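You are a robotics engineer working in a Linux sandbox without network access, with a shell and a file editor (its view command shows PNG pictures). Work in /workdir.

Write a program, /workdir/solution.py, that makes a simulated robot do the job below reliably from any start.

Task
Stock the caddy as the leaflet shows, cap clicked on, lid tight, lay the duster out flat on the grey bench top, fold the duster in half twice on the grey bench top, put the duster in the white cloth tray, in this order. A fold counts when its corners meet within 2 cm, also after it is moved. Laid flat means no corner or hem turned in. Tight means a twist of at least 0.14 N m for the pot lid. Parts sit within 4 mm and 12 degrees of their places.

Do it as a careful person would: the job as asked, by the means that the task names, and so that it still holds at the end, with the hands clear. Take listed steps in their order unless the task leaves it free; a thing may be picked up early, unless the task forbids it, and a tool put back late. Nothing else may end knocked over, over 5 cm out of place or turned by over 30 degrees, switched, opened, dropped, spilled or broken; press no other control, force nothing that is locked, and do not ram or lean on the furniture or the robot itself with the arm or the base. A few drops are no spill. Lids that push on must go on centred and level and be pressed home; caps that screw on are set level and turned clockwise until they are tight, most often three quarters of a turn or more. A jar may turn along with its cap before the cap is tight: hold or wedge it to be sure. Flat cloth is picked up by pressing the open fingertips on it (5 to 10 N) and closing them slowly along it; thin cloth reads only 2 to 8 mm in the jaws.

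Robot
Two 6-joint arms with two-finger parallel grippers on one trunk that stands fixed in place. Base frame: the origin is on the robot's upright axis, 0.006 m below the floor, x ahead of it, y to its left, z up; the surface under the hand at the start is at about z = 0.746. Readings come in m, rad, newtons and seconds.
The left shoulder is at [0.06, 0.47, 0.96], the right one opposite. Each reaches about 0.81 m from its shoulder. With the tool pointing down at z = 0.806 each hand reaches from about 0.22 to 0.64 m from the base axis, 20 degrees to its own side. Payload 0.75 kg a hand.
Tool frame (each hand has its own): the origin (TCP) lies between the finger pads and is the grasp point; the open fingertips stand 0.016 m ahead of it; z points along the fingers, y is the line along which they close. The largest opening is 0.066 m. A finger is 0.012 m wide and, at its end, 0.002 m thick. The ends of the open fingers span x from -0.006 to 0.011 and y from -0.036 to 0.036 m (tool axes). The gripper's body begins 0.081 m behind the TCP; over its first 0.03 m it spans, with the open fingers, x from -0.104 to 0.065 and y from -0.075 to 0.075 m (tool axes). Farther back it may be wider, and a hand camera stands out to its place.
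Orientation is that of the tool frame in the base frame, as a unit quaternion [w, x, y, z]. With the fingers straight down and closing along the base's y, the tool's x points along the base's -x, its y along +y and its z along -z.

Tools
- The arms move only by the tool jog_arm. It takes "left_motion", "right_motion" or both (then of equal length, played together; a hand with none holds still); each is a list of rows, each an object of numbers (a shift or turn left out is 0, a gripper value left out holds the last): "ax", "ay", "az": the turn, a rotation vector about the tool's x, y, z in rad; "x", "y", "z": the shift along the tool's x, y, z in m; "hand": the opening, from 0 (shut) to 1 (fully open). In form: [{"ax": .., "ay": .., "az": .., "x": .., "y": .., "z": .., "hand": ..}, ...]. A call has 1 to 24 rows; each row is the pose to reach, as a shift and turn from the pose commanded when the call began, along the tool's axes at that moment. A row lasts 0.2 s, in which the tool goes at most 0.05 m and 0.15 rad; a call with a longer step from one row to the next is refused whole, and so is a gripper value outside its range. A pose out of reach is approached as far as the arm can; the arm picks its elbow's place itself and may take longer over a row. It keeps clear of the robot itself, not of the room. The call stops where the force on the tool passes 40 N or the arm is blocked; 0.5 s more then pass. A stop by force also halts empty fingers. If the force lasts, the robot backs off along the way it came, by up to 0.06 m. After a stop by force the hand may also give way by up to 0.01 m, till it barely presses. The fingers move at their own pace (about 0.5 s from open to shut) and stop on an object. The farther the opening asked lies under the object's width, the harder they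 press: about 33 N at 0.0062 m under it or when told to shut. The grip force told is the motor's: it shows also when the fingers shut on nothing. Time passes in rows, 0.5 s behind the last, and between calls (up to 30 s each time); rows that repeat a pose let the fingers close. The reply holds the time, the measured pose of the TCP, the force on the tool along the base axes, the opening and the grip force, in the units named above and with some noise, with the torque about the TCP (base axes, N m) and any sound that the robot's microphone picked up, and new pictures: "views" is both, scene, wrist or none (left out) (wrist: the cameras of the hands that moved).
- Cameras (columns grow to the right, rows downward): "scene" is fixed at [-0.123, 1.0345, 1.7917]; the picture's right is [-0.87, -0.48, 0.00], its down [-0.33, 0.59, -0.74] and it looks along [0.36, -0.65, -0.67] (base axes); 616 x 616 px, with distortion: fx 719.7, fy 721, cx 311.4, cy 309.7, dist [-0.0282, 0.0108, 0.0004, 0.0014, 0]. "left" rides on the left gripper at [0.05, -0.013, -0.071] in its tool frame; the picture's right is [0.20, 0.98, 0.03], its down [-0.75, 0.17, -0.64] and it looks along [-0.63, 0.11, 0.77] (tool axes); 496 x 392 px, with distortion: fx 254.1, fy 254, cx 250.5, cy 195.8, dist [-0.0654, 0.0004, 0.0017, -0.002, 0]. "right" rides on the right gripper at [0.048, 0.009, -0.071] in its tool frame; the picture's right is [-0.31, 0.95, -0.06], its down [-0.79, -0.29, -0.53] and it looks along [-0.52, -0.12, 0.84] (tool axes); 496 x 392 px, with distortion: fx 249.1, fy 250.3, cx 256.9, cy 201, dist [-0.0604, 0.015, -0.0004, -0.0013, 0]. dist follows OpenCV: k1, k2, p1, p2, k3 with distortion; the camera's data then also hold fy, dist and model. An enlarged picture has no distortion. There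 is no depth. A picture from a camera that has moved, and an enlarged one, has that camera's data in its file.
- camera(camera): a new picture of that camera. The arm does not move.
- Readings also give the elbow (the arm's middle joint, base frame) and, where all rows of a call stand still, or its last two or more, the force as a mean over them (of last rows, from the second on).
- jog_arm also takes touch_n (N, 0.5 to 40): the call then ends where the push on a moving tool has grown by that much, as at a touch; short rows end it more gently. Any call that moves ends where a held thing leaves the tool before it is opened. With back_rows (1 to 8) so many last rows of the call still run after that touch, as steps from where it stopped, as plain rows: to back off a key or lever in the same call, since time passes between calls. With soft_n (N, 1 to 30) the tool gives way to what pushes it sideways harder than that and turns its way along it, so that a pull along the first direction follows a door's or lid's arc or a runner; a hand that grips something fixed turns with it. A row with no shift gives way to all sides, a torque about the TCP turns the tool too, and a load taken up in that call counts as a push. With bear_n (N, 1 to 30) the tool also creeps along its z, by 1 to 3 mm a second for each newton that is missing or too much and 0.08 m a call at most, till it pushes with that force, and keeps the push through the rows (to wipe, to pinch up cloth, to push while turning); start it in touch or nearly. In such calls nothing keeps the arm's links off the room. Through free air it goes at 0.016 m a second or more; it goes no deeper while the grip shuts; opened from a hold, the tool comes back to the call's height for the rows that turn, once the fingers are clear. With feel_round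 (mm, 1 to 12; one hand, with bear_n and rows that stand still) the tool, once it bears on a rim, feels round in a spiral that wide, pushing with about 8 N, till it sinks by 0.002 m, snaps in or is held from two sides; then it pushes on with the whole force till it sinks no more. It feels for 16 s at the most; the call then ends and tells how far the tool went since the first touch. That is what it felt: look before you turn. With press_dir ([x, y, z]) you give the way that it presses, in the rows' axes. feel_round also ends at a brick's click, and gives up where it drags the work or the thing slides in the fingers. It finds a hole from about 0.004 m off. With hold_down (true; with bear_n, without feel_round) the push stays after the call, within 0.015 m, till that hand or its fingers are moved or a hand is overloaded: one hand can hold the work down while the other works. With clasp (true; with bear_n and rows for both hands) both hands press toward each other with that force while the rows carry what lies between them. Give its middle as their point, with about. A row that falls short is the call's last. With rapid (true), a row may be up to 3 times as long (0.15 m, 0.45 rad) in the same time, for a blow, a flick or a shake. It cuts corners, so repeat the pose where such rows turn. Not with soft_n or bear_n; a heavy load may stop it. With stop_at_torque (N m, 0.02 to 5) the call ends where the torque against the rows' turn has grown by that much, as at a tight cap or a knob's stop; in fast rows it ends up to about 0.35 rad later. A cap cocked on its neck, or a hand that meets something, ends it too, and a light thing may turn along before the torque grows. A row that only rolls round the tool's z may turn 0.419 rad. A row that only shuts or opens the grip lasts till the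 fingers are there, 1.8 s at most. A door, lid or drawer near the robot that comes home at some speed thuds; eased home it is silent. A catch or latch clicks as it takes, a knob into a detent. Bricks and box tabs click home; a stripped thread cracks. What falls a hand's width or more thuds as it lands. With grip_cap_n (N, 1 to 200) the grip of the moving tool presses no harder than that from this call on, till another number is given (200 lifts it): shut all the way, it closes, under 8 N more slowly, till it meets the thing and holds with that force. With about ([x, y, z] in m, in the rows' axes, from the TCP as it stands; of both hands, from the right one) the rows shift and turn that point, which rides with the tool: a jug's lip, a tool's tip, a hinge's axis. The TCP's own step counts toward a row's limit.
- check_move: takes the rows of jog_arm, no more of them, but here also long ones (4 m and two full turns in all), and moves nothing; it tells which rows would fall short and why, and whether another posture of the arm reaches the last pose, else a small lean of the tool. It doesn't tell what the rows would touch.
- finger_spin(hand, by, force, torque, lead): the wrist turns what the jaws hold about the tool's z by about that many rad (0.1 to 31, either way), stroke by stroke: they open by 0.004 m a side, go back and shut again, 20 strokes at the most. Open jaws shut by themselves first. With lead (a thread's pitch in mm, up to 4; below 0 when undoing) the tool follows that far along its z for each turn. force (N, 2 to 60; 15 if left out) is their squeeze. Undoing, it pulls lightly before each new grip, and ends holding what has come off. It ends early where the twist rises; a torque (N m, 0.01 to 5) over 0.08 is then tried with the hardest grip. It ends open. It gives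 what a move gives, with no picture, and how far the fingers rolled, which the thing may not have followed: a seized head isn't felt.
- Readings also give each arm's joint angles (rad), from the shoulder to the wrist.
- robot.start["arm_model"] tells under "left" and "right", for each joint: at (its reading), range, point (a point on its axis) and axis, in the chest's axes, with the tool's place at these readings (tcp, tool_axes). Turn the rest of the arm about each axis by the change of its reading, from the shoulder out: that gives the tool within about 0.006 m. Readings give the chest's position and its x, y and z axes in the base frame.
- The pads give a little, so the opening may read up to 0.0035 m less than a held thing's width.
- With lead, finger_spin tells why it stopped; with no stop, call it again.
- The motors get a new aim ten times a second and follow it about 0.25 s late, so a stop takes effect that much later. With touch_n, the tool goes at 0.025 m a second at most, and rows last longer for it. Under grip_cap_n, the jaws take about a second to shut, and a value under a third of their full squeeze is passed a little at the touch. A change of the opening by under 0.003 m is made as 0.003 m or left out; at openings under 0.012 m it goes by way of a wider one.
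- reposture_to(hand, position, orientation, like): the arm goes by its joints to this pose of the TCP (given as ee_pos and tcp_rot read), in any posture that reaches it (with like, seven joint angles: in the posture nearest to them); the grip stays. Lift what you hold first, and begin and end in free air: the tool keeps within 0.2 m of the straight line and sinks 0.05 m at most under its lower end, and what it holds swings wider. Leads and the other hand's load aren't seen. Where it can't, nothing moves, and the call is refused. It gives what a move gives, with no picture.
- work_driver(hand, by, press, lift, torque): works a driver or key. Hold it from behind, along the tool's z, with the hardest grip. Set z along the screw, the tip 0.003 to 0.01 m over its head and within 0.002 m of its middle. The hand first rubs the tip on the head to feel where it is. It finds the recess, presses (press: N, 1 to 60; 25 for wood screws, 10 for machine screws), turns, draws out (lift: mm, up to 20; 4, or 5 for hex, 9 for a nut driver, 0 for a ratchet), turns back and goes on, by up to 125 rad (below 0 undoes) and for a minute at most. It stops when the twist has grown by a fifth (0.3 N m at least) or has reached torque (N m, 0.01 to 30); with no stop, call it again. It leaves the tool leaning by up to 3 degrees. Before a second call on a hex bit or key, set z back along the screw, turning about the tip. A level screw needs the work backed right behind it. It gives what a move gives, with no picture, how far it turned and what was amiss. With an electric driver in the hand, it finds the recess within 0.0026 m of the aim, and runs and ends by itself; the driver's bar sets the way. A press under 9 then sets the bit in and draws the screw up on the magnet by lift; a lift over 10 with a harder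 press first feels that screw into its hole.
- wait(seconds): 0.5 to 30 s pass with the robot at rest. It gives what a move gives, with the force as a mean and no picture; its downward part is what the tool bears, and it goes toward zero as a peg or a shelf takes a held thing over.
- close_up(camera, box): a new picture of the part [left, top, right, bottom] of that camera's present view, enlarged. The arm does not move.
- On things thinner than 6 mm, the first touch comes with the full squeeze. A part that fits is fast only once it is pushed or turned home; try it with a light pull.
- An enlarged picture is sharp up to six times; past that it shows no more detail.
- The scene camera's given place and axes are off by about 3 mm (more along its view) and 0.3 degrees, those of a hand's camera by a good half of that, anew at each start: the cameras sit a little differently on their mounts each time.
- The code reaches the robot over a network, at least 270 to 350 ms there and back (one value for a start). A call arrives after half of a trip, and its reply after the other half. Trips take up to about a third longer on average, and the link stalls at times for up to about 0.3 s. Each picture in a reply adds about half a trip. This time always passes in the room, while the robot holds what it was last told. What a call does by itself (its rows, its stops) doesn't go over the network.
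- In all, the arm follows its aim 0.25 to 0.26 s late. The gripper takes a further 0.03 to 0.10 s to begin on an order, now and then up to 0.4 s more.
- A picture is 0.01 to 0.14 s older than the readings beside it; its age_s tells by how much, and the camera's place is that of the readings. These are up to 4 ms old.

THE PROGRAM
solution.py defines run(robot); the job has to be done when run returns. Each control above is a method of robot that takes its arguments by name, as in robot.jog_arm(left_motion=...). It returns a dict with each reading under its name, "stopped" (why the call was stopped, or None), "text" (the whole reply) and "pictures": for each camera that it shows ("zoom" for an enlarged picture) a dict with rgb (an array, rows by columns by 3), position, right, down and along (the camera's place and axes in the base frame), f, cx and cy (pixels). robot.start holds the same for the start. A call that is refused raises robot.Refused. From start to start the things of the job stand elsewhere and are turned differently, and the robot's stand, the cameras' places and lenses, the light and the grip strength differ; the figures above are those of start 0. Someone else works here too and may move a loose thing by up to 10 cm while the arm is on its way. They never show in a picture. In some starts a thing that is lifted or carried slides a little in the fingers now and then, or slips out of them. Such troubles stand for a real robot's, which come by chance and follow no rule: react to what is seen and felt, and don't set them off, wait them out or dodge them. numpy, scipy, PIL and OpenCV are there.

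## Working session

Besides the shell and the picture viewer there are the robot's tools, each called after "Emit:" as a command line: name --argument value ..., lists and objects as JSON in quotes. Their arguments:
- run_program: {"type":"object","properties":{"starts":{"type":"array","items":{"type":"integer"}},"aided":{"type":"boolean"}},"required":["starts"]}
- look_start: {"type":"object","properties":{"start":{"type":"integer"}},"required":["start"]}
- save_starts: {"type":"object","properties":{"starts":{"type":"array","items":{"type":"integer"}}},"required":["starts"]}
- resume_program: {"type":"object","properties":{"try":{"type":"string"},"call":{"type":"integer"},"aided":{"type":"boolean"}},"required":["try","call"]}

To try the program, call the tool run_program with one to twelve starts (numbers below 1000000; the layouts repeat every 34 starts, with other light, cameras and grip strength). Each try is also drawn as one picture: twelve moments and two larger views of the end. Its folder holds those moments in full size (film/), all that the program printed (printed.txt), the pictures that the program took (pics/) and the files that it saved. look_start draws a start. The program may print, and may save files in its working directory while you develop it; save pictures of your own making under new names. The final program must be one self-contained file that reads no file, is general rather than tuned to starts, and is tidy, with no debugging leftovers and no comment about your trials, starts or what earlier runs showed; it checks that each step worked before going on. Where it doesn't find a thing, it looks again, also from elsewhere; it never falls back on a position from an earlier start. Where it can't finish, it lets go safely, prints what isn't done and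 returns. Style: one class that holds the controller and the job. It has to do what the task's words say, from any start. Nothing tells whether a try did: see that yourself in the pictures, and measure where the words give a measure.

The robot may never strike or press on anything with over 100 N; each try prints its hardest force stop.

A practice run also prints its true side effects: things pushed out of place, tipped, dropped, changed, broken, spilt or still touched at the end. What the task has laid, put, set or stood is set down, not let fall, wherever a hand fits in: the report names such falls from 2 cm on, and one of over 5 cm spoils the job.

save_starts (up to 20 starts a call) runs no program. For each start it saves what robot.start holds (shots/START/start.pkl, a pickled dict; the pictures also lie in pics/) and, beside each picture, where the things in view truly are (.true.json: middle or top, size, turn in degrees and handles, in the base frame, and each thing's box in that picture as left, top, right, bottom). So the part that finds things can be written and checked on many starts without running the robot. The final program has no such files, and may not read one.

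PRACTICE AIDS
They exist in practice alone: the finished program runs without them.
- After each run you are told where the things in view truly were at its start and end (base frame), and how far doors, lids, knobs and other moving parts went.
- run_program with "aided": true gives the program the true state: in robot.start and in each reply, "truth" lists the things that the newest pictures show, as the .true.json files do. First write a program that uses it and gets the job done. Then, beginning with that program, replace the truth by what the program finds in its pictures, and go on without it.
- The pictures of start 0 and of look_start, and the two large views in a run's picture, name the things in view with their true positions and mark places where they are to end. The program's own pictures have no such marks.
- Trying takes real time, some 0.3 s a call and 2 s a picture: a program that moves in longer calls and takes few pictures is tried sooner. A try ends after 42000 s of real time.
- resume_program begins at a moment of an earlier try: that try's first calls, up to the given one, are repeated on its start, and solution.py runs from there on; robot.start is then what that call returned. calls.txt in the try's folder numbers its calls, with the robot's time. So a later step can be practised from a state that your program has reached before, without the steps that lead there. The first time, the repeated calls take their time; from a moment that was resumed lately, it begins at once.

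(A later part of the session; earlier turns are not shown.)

```bash
cd /workdir && cat src/70_cloth.py
```

```text
    # ------------------------------------------------------------ room for the duster

    def towing(self, name, shift):
        """How to tow the caddy by the can or the pot's lid: (tool pose, opening) or None."""
        hand, here, skip = self.stocker, self.place["caddy"], (name, SEATS[name][0])
        holds = [self.best_hold(hand, (name, grip_of(TOW_AT[name], lean)), skip) for lean in LEANS]
        self.move_caddy(shifted(here, shift))
        options = [(ease + later - 0.5 * np.arccos(-tool[2, 2]), tool, width) for ease, tool, width in filter(None, holds)
                   for later in [self.ease(hand, shifted(tool, shift), width, skip)] if later is not None
                   and np.abs(self.posture(hand, tool) - self.posture(hand, shifted(tool, shift))).max() < 1.3]
        self.move_caddy(here)
        return max(options, key=lambda option: option[0])[1:] if options else None

    def tow_caddy(self, name, shift, tool, width):
        hand, before = self.stocker, self.seat(name)[:3, 3]
        self.travel(hand, self.posture(hand, shifted(tool, 0.085 * UP)), width)
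        self.track_caddy(self.look(hand, self.caddy_corners()))
        tool = shifted(tool, self.seat(name)[:3, 3] - before)
        self.approach(hand, tool, (0.01, 0.0))
        self.close_on(hand, name, self.seat(name))
        self.held[hand] = None
        self.lost["caddy"] = self.place["caddy"][:3, 3]
        self.slide(hand, shifted(tool, shift), 0.01, touching=True)
        self.note('towed', name, shift, (self.tool(hand) - shifted(tool, shift))[:3, 3] * 1000, self.force(hand))  #D
        self.move_caddy(shifted(self.place["caddy"], shift))
        self.slide(hand, self.tool(hand), touching=True)
        self.set_jaws(hand, width)
        self.slide(hand, shifted(self.tool(hand), 0.09 * UP))
        self.refind_caddy()
        del self.lost["caddy"]
        self.note('   now', self.place["caddy"][:3, 3], [(n, self.true(n)['centre'][2], self.true(n)['tilt'], self.true(n)['yaw']) for n in ('can', 'oil', 'cap', 'lid', 'pot', 'caddy') if self.true(n)])  #D

    def clear_site(self):
        """Choose where the duster is to lie flat, and draw the caddy aside if it is in the way."""
        ring = np.vstack([even_ring(box_corners(part * DUSTER_SIZE)[:4], 0.0447) for part in (1.0, 0.4)])
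        sites = np.array([pose(about_z(yaw), spot) for yaw in np.arange(-3, 4) * 0.1
                          for spot in level_grid(np.array([0.44, -0.02, self.level]), 0.15, 0.015).reshape(-1, 3)])
        rims = ring @ sites[:, :3, :3].transpose(0, 2, 1) + sites[:, None, :3, 3]

        def room(name, frame, enough):
            gaps = distance_to(name, frame, rims.reshape(-1, 3) + 0.003 * UP).reshape(len(sites), -1)
            return -np.maximum(enough - gaps.min(1), 0) ** 2

        reach = np.max([length(flat(sites[:, :3, 3] + sites[:, :3, :3] @ [0.11, -0.145 * SENSE[hand], 0] - SHOULDER[hand]))
                        for hand in HANDS], 0)
        merit = (sum(room(name, self.place[name], 0.07) for name in ("tray", "rest", "leaflet") if name in self.place)
                 - np.maximum(0.06 - self.bench_margin(rims).min(1), 0) ** 2 - 0.5 * np.maximum(reach - 0.58, 0) ** 2)
        caddy, options = self.place["caddy"], []
        for name, far, way in [("can", 0.0, 0.0), *itertools.product(TOW_AT, np.arange(0.04, 0.33, 0.04), np.arange(-3, 4) * 0.15)]:
            hole = np.r_[HOLES[SEATS[name][0]][:2], 0]
            shift = far * np.sign(hole[0]) * heading(bearing(caddy[:, 0]) + way)
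            ends = [shifted(caddy, shift) @ hinge(about_z(swerve), hole) for swerve in (0.0, way - hole[1] / hole[0])]
            edge = np.vstack([even_ring(self.caddy_corners(end)[:4], 0.02) for end in ends])
            if not far or (self.bench_margin(edge).min() > 0.02 and all(
                    distance_to(name, self.place[name], edge).min() > 0.025 for name in ("leaflet", "tray", "rest") if name in self.place)):
                total = merit + 0.6 * room("caddy", shifted(caddy, shift), 0.12)
                options.append((total.max() - 0.0006 * (far > 0) - 0.003 * far - 0.0008 * abs(way), name, shift, sites[total.argmax()]))
        for score, name, shift, self.site in sorted(options, key=lambda option: -option[0]):
            self.note('site', score * 1e3, shift, self.site[:3, 3], bearing(self.site[:, 0]))  #D
            if not shift.any():
                break
            towing = self.towing(name, shift)
            if towing:
                return self.tow_caddy(name, shift, *towing)

    # ------------------------------------------------------------ handling cloth

    def cloth_share(self, view, spots):
        """How much like the duster some places on the bench look."""
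        pixels = project(view, spots)
        share = sample(tint(view, "cloth"), pixels)
        for name in ("rest", "oil", "rod", "brush"):
            if name in self.place:
                hull = cv2.convexHull(project(view, self.extent(name, margin=0.004)).clip(-9999, 9999).astype(np.int32))
                share *= sample(cv2.fillConvexPoly(np.ones(view["size"][::-1], np.float32), hull, 0), pixels)
        return share * ~self.on_leaflet(view, spots.reshape(-1, 3)).reshape(share.shape)

    def see_duster(self):
        """The duster's rim on the bench: what both the scene camera and the right hand's camera see covered."""
        for half in (0.27, 0.27, 0.45, 0.3):
            centre = self.place["duster"][:3, 3]
            grid, aside = level_grid(centre + 0.002 * UP, half, 0.0015), centre - 0.09 * EY
            self.park(level_grid(centre, 0.22, 0.04).reshape(-1, 3),
                      self.outlook("right", aside, 0.4, np.pi / 2 - bearing(aside - SHOULDER["right"])))
            view, second = self.look("scene", centre + half * heading(np.arange(12) * np.pi / 6)), self.look("right")
            bare = cv2.erode(ramp(second["hsv"][..., 2], 0.55, 0.7), np.ones((5, 5))) * (1 - tint(second, "cloth"))
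            share = np.minimum(self.cloth_share(view, grid), 1 - sample(bare, project(second, grid)))
            mask = (cv2.GaussianBlur(share, (0, 0), 1) > 0.5).astype(np.uint8)
            for step in (cv2.MORPH_CLOSE, cv2.MORPH_OPEN):
                mask = cv2.morphologyEx(mask, step, np.ones((5, 5) if step == cv2.MORPH_CLOSE else (3, 3)))
            contour = max(cv2.findContours(mask, cv2.RETR_EXTERNAL, cv2.CHAIN_APPROX_NONE)[0], key=cv2.contourArea, default=None)
            if contour is None or cv2.contourArea(contour) < 3000:
                continue
            rim = even_ring(ndimage.gaussian_filter1d(grid[contour[:, 0, 1], contour[:, 0, 0]], 1, axis=0, mode="wrap"))
            rim = rim - 0.002 * UP
            self.place["duster"] = pose(np.eye(3), (rim.min(0) + rim.max(0)) / 2)
            if in_picture(view, project(view, rim), 5).all() and np.abs(rim - centre).max() < half - 0.005:
                self.cloth_note(view, rim)  #D
                return rim
        raise RuntimeError("the duster was not found")

    def tips(self, hand):
        """The pose of the fingertips."""
        return self.tool(hand) @ pose(np.eye(3), TIPS)

    def sweep(self, stops, step=0.02, widths=None, touching=True):
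        """Move the fingertips of one or both hands, in step, through some poses."""
        stops = [{hand: self.tips(hand) for hand in stops[0]}, *stops]
        moves = np.array([[six_of(inverse(a[hand]) @ b[hand]) for hand in a] for a, b in zip(stops, stops[1:])])
        rows = np.r_[0, np.cumsum(np.maximum(length(moves[..., :3]) / 0.12, length(moves[..., 3:]) / step).max(1) + 1e-6)]
        paths = {hand: [] for hand in stops[0]}
        for part, hand in itertools.product(np.interp(self.eased(rows[-1]) * rows[-1], rows, range(len(rows))), paths):
            index = min(int(part), len(moves) - 1)
            frame = between(stops[index][hand], stops[index + 1][hand], part - index)
            paths[hand].append(self.posture(hand, self.within_reach(hand, frame[:3, :3], frame[:3, 3])))
        self.follow(paths, widths, touching)

    def stance(self, hand, spot, across, moves=()):
        """The best pose of fingertips that stand level round a spot, close along a way and can make some moves."""
        options = []
        for flip, lean in itertools.product((-1, 1), np.arange(-5, 6) * 0.17):
            tips = pose(pointing_down(bearing(across) + flip * np.pi / 2, lean), spot)
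            tools = [move @ tips @ pose(np.eye(3), -TIPS) for move in (np.eye(4), *moves)]
            eases = [self.ease(hand, tool, 0.05, ()) for tool in tools]
            if None not in eases and np.ptp([self.posture(hand, tool) for tool in tools], axis=0).max() < 2.6:
                options.append((np.mean(eases) - 0.6 * abs(lean) - 0.3 * SENSE[hand] * tips[1, 0], tips))
        return max(options, key=lambda option: option[0], default=None)

    def press(self, stances, widths, force, moves=None, parts=0.0):
        """Work the jaws through some openings, and go parts of a way, while the fingertips bear on the bench."""
        widths, parts = np.broadcast_arrays(widths, parts)
        aims = {}
        for hand, tips in stances.items():
            tool, move = tips @ pose(np.eye(3), -TIPS), (moves or {}).get(hand, 0 * UP)
            path = [self.posture(hand, shifted(tool, part * move)) for part in parts]
            aims[hand] = self.lead(hand, path) + [self.strain(hand, q, force * ramp(i, -1, 1)) for i, q in enumerate(path)]
        self.play(aims, dict.fromkeys(stances, widths))

    def holds_cloth(self, hand):
        return 0.0008 < self.width(hand) < 0.02

    def check_hold(self, hands):
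        if not all(map(self.holds_cloth, hands)):
            raise RuntimeError("the duster slipped out of the fingers")

    @staticmethod
    def raised(stances, height, moves=None, part=1.0):
        return {hand: shifted(tips, height * UP + part * (moves or {}).get(hand, 0.0)) for hand, tips in stances.items()}

    def hover_over(self, stances, height, width):
        goals = {hand: self.posture(hand, self.within_reach(hand, tips[:3, :3], tips[:3, 3]))
                 for hand, tips in self.raised(stances, height).items()}
        if len(goals) == 1:
            return self.travel(*goals.popitem(), width)
        self.follow({hand: self.route(hand, q) for hand, q in goals.items()}, dict.fromkeys(goals, width))

    def take_aim(self, stances, rim):
        """Come over some stances and correct them by how each hand's own camera sees the duster's rim."""
        self.hover_over(stances, 0.13, OPENING)
        edges, aimed = [(rim[::2] + 0.002 * UP, unit(np.roll(rim, -3, 0) - np.roll(rim, 3, 0))[::2], "cloth")], {}
        for hand, tips in stances.items():
            view = self.look(hand)
            frame = fit_pose([view], lambda eye: edges, np.eye(4), [0, 0, 0, 0.004, 0.004, 0], (0.016, 0.012, 0.008))[0]
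            grid = level_grid(tips[:3, 3], 0.012, 0.003)
            self.note('aim', hand, frame[:2, 3] * 1000, sample(tint(view, "cloth"), project(view, grid)).mean()); self.draw(view, lambda eye: edges, frame, 'aim')  #D
            if sample(tint(view, "cloth"), project(view, grid)).mean() < 0.3:
                raise RuntimeError("the duster is not where it was")
            aimed[hand] = frame @ tips
        return aimed

    def touch_down(self, stances, width, height=0.016):
        self.sweep([self.raised(stances, height)], 0.025, dict.fromkeys(stances, width), False)
        self.sweep([self.raised(stances, 0.002)], 0.008)

    def gather(self, stances, width, force, outward=None):
        """Shut the fingertips along the cloth: from both sides, or from outward to a finger that stays."""
        widths = np.r_[width, np.linspace(width, 0, 8)]
        self.press(stances, widths, force, outward, widths / 2)
        if max(map(self.width, stances)) > 0.012:
            self.press(stances, [0.0, 0.0], force)
        self.press(self.raised(stances, 0.004), [0.0, 0.0], 0.0)
        for hand in stances: self.note('pinch', hand, width, force, self.width(hand), self.force(hand), (self.tips(hand) - stances[hand])[:3, 3] * 1000, stances[hand][:2, 3] * 1000, 'lean', np.arccos(-stances[hand][2, 2]))  #D

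    def pinch(self, stances, width, force, outward=None, thickness=0.0):
        """Take hold of flat cloth; gather more of it till the fold in the jaws is so thick."""
        empty = stances
        for more in (0.0, 2.0, 4.0):
            self.touch_down(self.raised(empty, 0.0, outward, width / 2), width)
            self.gather(empty, width, force + more, outward)
            empty = {hand: tips for hand, tips in empty.items() if not self.holds_cloth(hand)}
            if not empty:
                break
            self.press(empty, np.linspace(0, width, 5), 2.0, outward, np.linspace(0, width / 2, 5))
            width = min(width + 0.006, OPENING)
        self.check_hold(stances)
        for _ in range(2):
            if min(map(self.width, stances)) < thickness:
                self.press(self.raised(stances, 0.014), np.linspace(0, 0.05, 5), 0.0)
                self.gather(stances, 0.05, force)

    def rub(self, stances, moves, width, force):
        """Draw the fingertips, and the cloth under them, along the bench."""
        self.touch_down(stances, width)
        self.press(stances, width, force, moves, np.r_[0, 0, self.eased(max(map(length, moves.values())) / 0.014)])
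        for hand in stances: self.note('rub', hand, self.force(hand), (self.tips(hand) - self.raised(stances, 0, moves)[hand])[:3, 3] * 1000)  #D
        self.sweep([self.raised({hand: self.tips(hand) for hand in stances}, 0.07)], touching=False)

    # ------------------------------------------------------------ spreading

    def site_corner(self, hand, side, inset=0.0):
        """A corner of the site: side is -1 for the near edge and 1 for the far one."""
        return carry(self.site, (DUSTER_SIZE / 2 - inset) * [side, -SENSE[hand], 0])

    def pull_out(self, rim):
        """Draw that end of a heap's near hem which is farther from its place toward it."""
        options = []
        for owner, hand, way in itertools.product(HANDS, HANDS, np.arange(6) * np.pi / 6):
            goal = self.site_corner(owner, -1, 0.035)
            index = (rim @ self.site[:3, :3] @ [-1.0, -0.6 * SENSE[owner], 0]).argmax()
            spot = rim[index] + 0.014 * unit(rim[index - 15] + rim[(index + 15) % len(rim)] - 2 * rim[index])
            stance = self.stance(hand, spot, heading(way), [pose(np.eye(3), part * (goal - spot)) for part in (0.5, 1.0)])
            if stance:
                options.append((stance[0] + 10 * length(goal - spot) - 0.5 * abs(heading(way) @ unit(spot - rim[index])),
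                                hand, stance[1], goal - spot))
        if not options:
            raise RuntimeError("the duster is out of reach")
        _, hand, tips, move = max(options, key=lambda option: option[0])
        self.note('PULL', hand, tips[:2, 3], move[:2])  #D
        self.take_aim({hand: tips}, rim)
        self.place["duster"] = shifted(self.place["duster"], move / 2)
        self.rub({hand: tips}, {hand: move}, 0.012, 3.0)

    def corner_hold(self, hand, tips, outward, side, hanging, twist=0.0):
        """The orientation of a hand that has pinched a corner along its diagonal, as the duster lies (0) or hangs (1).

        A twist above zero tightens the hem between the hands, one below zero the duster's side.
        """
        way = side * self.site[:3, 0]
        diagonal = unit((1 - twist) * way - (1 + twist) * SENSE[hand] * self.site[:3, 1])
        return (turn((hanging * np.pi / 2 + max(twist, 0.0)) * np.cross(way, UP))
                @ turn(hanging * np.pi / 2 * np.cross(UP, diagonal)) @ swing(outward, diagonal) @ tips[:3, :3])

    def hem_grips(self, rim):
        """The best two corners to hang the duster by: stances, the ways to the tips and the site's side; or None."""
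        corners, options = rim_corners(rim), []
        for first, second in itertools.permutations(corners, 2):
            along = second[0] - first[0]
            inward = unit(np.cross(UP, along))
            beyond = -((rim - first[0]) @ inward).min()
            askew = abs(unit(along) @ self.site[:3, 0])
            if length(along) > 0.24 + 0.07 * askew ** 2 and beyond < 0.06:
                options.append((first[3] + second[3] + 2 * np.exp(-((length(along) - 0.35) / 0.06) ** 2)
                                - 25 * beyond - 1.5 * askew ** 2 + inward @ self.site[:3, 0], first, second, inward))
        for score, first, second, inward in sorted(options, key=lambda option: -option[0])[:3]:
            side, stances, outward = -np.sign(inward @ self.site[:3, 0]), {}, {}
            ends = [(first[0], first[2], first[1], first[3]), second]
            for hand, (tip, hem, flank, square) in zip(HANDS[::-int(side)], ends):
                if square < 0.4:
                    hem, flank = unit(first[0] + second[0] - 2 * tip), inward
                spots = tip + 0.02 * hem + 0.016 * flank + np.outer(np.arange(0, 0.02, 0.002), hem + flank)
                spot, outward[hand] = spots[np.minimum(ring_depth(rim, spots), 0.012).argmax()], -unit(hem + flank)
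                goal = self.site_corner(hand, side, 0.03)
                stances[hand] = self.stance(hand, spot, outward[hand], [
                    shifted(hinge(self.corner_hold(hand, np.eye(4), outward[hand], side, hanging), spot),
                            goal - spot + hanging * 0.2 * (UP - side * self.site[:3, 0])) for hanging in (0, 1)])
            self.note('hem', score, side, first[0][:2], first[3], second[0][:2], second[3], [bool(s) for s in stances.values()])  #D
            if all(stances.values()):
                return {hand: stance[1] for hand, stance in stances.items()}, outward, side
        return None

    def span(self):
        return length(self.tips("left")[:3, 3] - self.tips("right")[:3, 3])

    def hang_and_lay(self, rim, stances, outward, side):
        """Lift the duster by two corners, stretch the hem between them and draw it down on to the site."""
        def held(back, height, hanging, twist=0.0):
            poses = {}
            for hand in HANDS:
                spot = carry(self.site, [side * (DUSTER_SIZE[0] / 2 - 0.03 - back), -SENSE[hand] * span / 2, height])
                for part in np.linspace(hanging, 0, 8):
                    poses[hand] = pose(self.corner_hold(hand, stances[hand], outward[hand], side, part, twist), spot)
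                    q = self.posture(hand, self.within_reach(hand, poses[hand][:3, :3], spot))
                    if self.clearance(hand, q, 0.0, ("duster", "bench")) > 0.012:
                        break
                if part < hanging: self.note('   less hanging', hand, back, height, hanging, part)  #D
            return poses

        self.take_aim(stances, rim)
        self.pinch(stances, 0.036, 4.5)
        span, reached = max(self.span() - 0.04, 0.2), 0.0
        self.place["duster"] = self.site
        self.sweep([self.raised(stances, 0.08, outward, -0.03), held(0.16, 0.3, 1, -0.15)], 0.025)
        while span < 0.4 and self.span() > reached + 0.009:
            self.check_hold(HANDS)
            span, reached = span + 0.018, self.span()
            self.sweep([held(0.16, 0.3, 1, -0.15)])
        span = self.span()
        self.note('   span', span, self.force('left'), self.force('right'))  #D
        self.look('scene', carry(self.site, box_corners((0.2, 0.4, 0.32))))  #D
        self.sweep([held(0.31, 0.28, 1, -0.15), held(0.25, 0.225, 1, -0.15), held(0.17, 0.16, 1, 0.0), held(0.09, 0.08, 0.85, 0.18),
                    held(0.025, 0.055, 0.6, 0.18), held(0.004, 0.025, 0.35, 0.15), held(0.0, 0.004, 0)], 0.016)
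        self.check_hold(HANDS)
        widths = np.r_[0, np.linspace(0, 0.042, 7), 0.042]
        ways = {hand: unit(side * self.site[:3, 0] - SENSE[hand] * self.site[:3, 1]) for hand in HANDS}
        self.press(held(0.0, 0.0, 0), widths, 3.0, ways, widths / 2)
        self.sweep([self.raised(held(0.0, 0.0, 0), 0.07, ways, 0.021)], touching=False)

    @staticmethod
    def lies_square(rim, size, slack, dent):
        """Whether a rim is that of a rectangle of this size, with no corner or side dented."""
        box = rim_box(rim)
        misfit = length(np.roll(box, -1, 0) - box) - np.tile(size, 2)
        return (slack[0] < misfit.min() and misfit.max() < slack[1]
                and length(even_ring(box)[:, None] - rim).min(1).max() < dent)

    def spread_duster(self):
        hangs = 0
        for _ in range(8):
            rim = self.see_duster()
            self.mark('seen')  #D
            if self.lies_square(rim, DUSTER_SIZE[1::-1], (-0.011, 0.02), 0.013) or hangs == 4:
                return rim
            grips = self.hem_grips(rim)
            if grips:
                self.hang_and_lay(rim, *grips)
                hangs += 1
            else:
                self.pull_out(rim)
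        raise RuntimeError("the duster doesn't lie flat")

    # ------------------------------------------------------------ folding

    def lay_down(self, ends, way, drop):
        """Lower cloth that hangs from the fingers while they go along a way, so that it lies out behind them; let go."""
        def trailed(height, back, lean):
            return {hand: pose(turn(lean * np.cross(UP, way)) @ tips[:3, :3], tips[:3, 3] + height * UP - back * way)
                    for hand, tips in ends.items()}

        self.sweep([trailed(drop + 0.04, drop + 0.09, 0.0)])
        self.sweep([trailed(drop - 0.005, drop + 0.055, 0.0), trailed(drop - 0.035, drop, 0.1),
                    trailed(0.025, 0.03, 0.6), trailed(0.01, 0.0, 0.6)], 0.014)
        self.check_hold(ends)
        self.note('   laid', [(self.tips(h)[:3, 3] - ends[h][:3, 3]) * 1000 for h in ends], [self.width(h) for h in ends]); self.look('scene', self.place["duster"][:3, 3] + box_corners((0.2, 0.3, 0.02))); self.note('   ', self.own())  #D
        self.play({hand: [self.aim[hand]] for hand in ends}, dict.fromkeys(ends, 0.018))
        self.sweep([trailed(0.025, -0.04, 0.6), trailed(0.09, -0.05, 0.3)], 0.015, touching=False)

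    def fold(self, rim, spots, across, drop, crease, width, thickness):
        """Lift the duster at some spots of its middle line, so that it hangs double, and lay it down so.

        The new crease comes to lie at the given pose, whose x axis points away from the loose edges.
        """
        middle = np.mean(list(spots.values()), 0)
        move = shifted(hinge(swing(across * np.sign(across @ crease[:3, 0]), crease[:3, 0]), middle), crease[:3, 3] - middle)
        stances = {hand: self.stance(hand, spot, across, [move]) for hand, spot in spots.items()}
        if not all(stances.values()):
            raise RuntimeError("the duster is out of reach")
        stances = self.take_aim({hand: stance[1] for hand, stance in stances.items()}, rim)
        self.pinch(stances, width, V.get("f", 11.0), thickness=thickness)
        self.look('scene', self.place["duster"][:3, 3] + box_corners((0.3, 0.4, 0.02))); self.note('   pinched', self.own())  #D
        stances = {hand: shifted(tips, 0.012 * flat(middle - tips[:3, 3])) for hand, tips in stances.items()}
        self.sweep([self.raised(stances, drop + 0.045)])
        self.check_hold(stances)
        self.look('scene', self.place["duster"][:3, 3] + box_corners((0.2, 0.3, 0.2))); self.note('   hanging', self.own())  #D
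        self.crease, self.place["duster"] = crease, shifted(crease, -drop / 2 * crease[:3, 0])
        self.lay_down({hand: move @ tips for hand, tips in stances.items()}, crease[:3, 0], drop)

    def fold_lengthwise(self):
        rim = self.see_duster()
        box = rim_box(rim)
        left, right = sorted([(box[1] + box[2]) / 2, (box[3] + box[0]) / 2], key=lambda spot: -spot[1])
        along = unit(left - right)
        self.fold(rim, {"left": left - V.get("in1", 0.03) * along, "right": right + V.get("in1", 0.03) * along}, np.cross(UP, along),
                  DUSTER_SIZE[0] / 2 - 0.02, self.site @ pose(about_z(np.pi), -0.06 * EX), V.get("w1", 0.04), 0.0)

    def fold_across(self):
        rim = self.see_duster()
        box, hand = rim_box(rim), self.nearer_hand(self.place["tray"][:3, 3])
        self.fold(rim, {hand: box.mean(0)}, unit(box[1] - box[0] + box[2] - box[3]), DUSTER_SIZE[1] / 2 - 0.025,
                  self.site @ pose(about_z(-SENSE[hand] * np.pi / 2), [-0.03, -0.12 * SENSE[hand], 0]), OPENING, 0.0025)

    def find_tray(self):
        """Take the tray's place and turn from above."""
        if "tray" not in self.place:
            self.locate("tray")
        guess = self.place["tray"]
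        hand, outline = self.nearer_hand(guess[:3, 3]), outline_of("tray")
        views = [self.look("scene", self.extent("tray", margin=0.1))]
        if self.hover(hand, guess[:3, 3], 0.42):
            views.append(self.look(hand))
        centres = level_grid(guess[:3, 3], 0.11, 0.008).reshape(-1, 3)
        guesses = [frame @ pose(about_z(yaw), 0) for view in views for yaw in (0, np.pi / 2)
                   for _, frame in likely_poses(view, outline, centres, np.arange(0, np.pi, 0.08), 0.006)[:1]]
        score, frame = max((polish(views, outline, guess, [0, 0, 0.05, 0.008, 0.008, 0], 0 * UP) for guess in guesses),
                           key=lambda entry: entry[0])
        self.note('tray', score, self.miss('tray', frame), np.degrees(bearing(frame[:, 0])))  #D
        for view in views: self.draw(view, outline, frame, 'tray')  #D
        self.place["tray"] = frame

    def put_away(self):
        """Take the folded duster by its last crease and draw it over the rim into the tray."""
        rim = self.see_duster()
        box, hand = rim_box(rim), self.nearer_hand(self.place["tray"][:3, 3])
        loose, _, _, middle = sorted((box + np.roll(box, 1, 0)) / 2, key=lambda spot: spot @ self.crease[:3, 0])
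        crease = pose(about_z(bearing(middle - loose)), middle)
        _, spots, ways = self.towpath(crease)
        heights = 0.012 + 0.048 * ramp(length(spots - spots[-1]), 0.0, 0.12) * ramp(length(spots - spots[0]), -0.03, 0.03)
        moves = [pose(about_z(bearing(way)), spot + height * UP) @ inverse(crease) for spot, way, height in zip(spots, ways, heights)]
        stance = self.stance(hand, carry(crease, -0.02 * EX), crease[:3, 0], [shifted(moves[-1], 0.03 * UP)])
        if not stance:
            raise RuntimeError("the tray is out of reach")
        tips = self.take_aim({hand: stance[1]}, rim)[hand]
        self.pinch({hand: tips}, 0.05)
        self.place["duster"] = self.place["tray"]
        self.sweep([{hand: move @ tips} for move in moves[:10]], 0.02)
        self.look('scene', self.tips(hand)[:3, 3] - 0.06 * UP + box_corners((0.3, 0.3, 0.06))); self.note('   towing', self.own())  #D
        self.sweep([{hand: move @ tips} for move in moves[10:]], 0.02)
        self.check_hold([hand])
        self.release({hand: moves[-1] @ tips}, ways[-1])
        self.see_duster()
```

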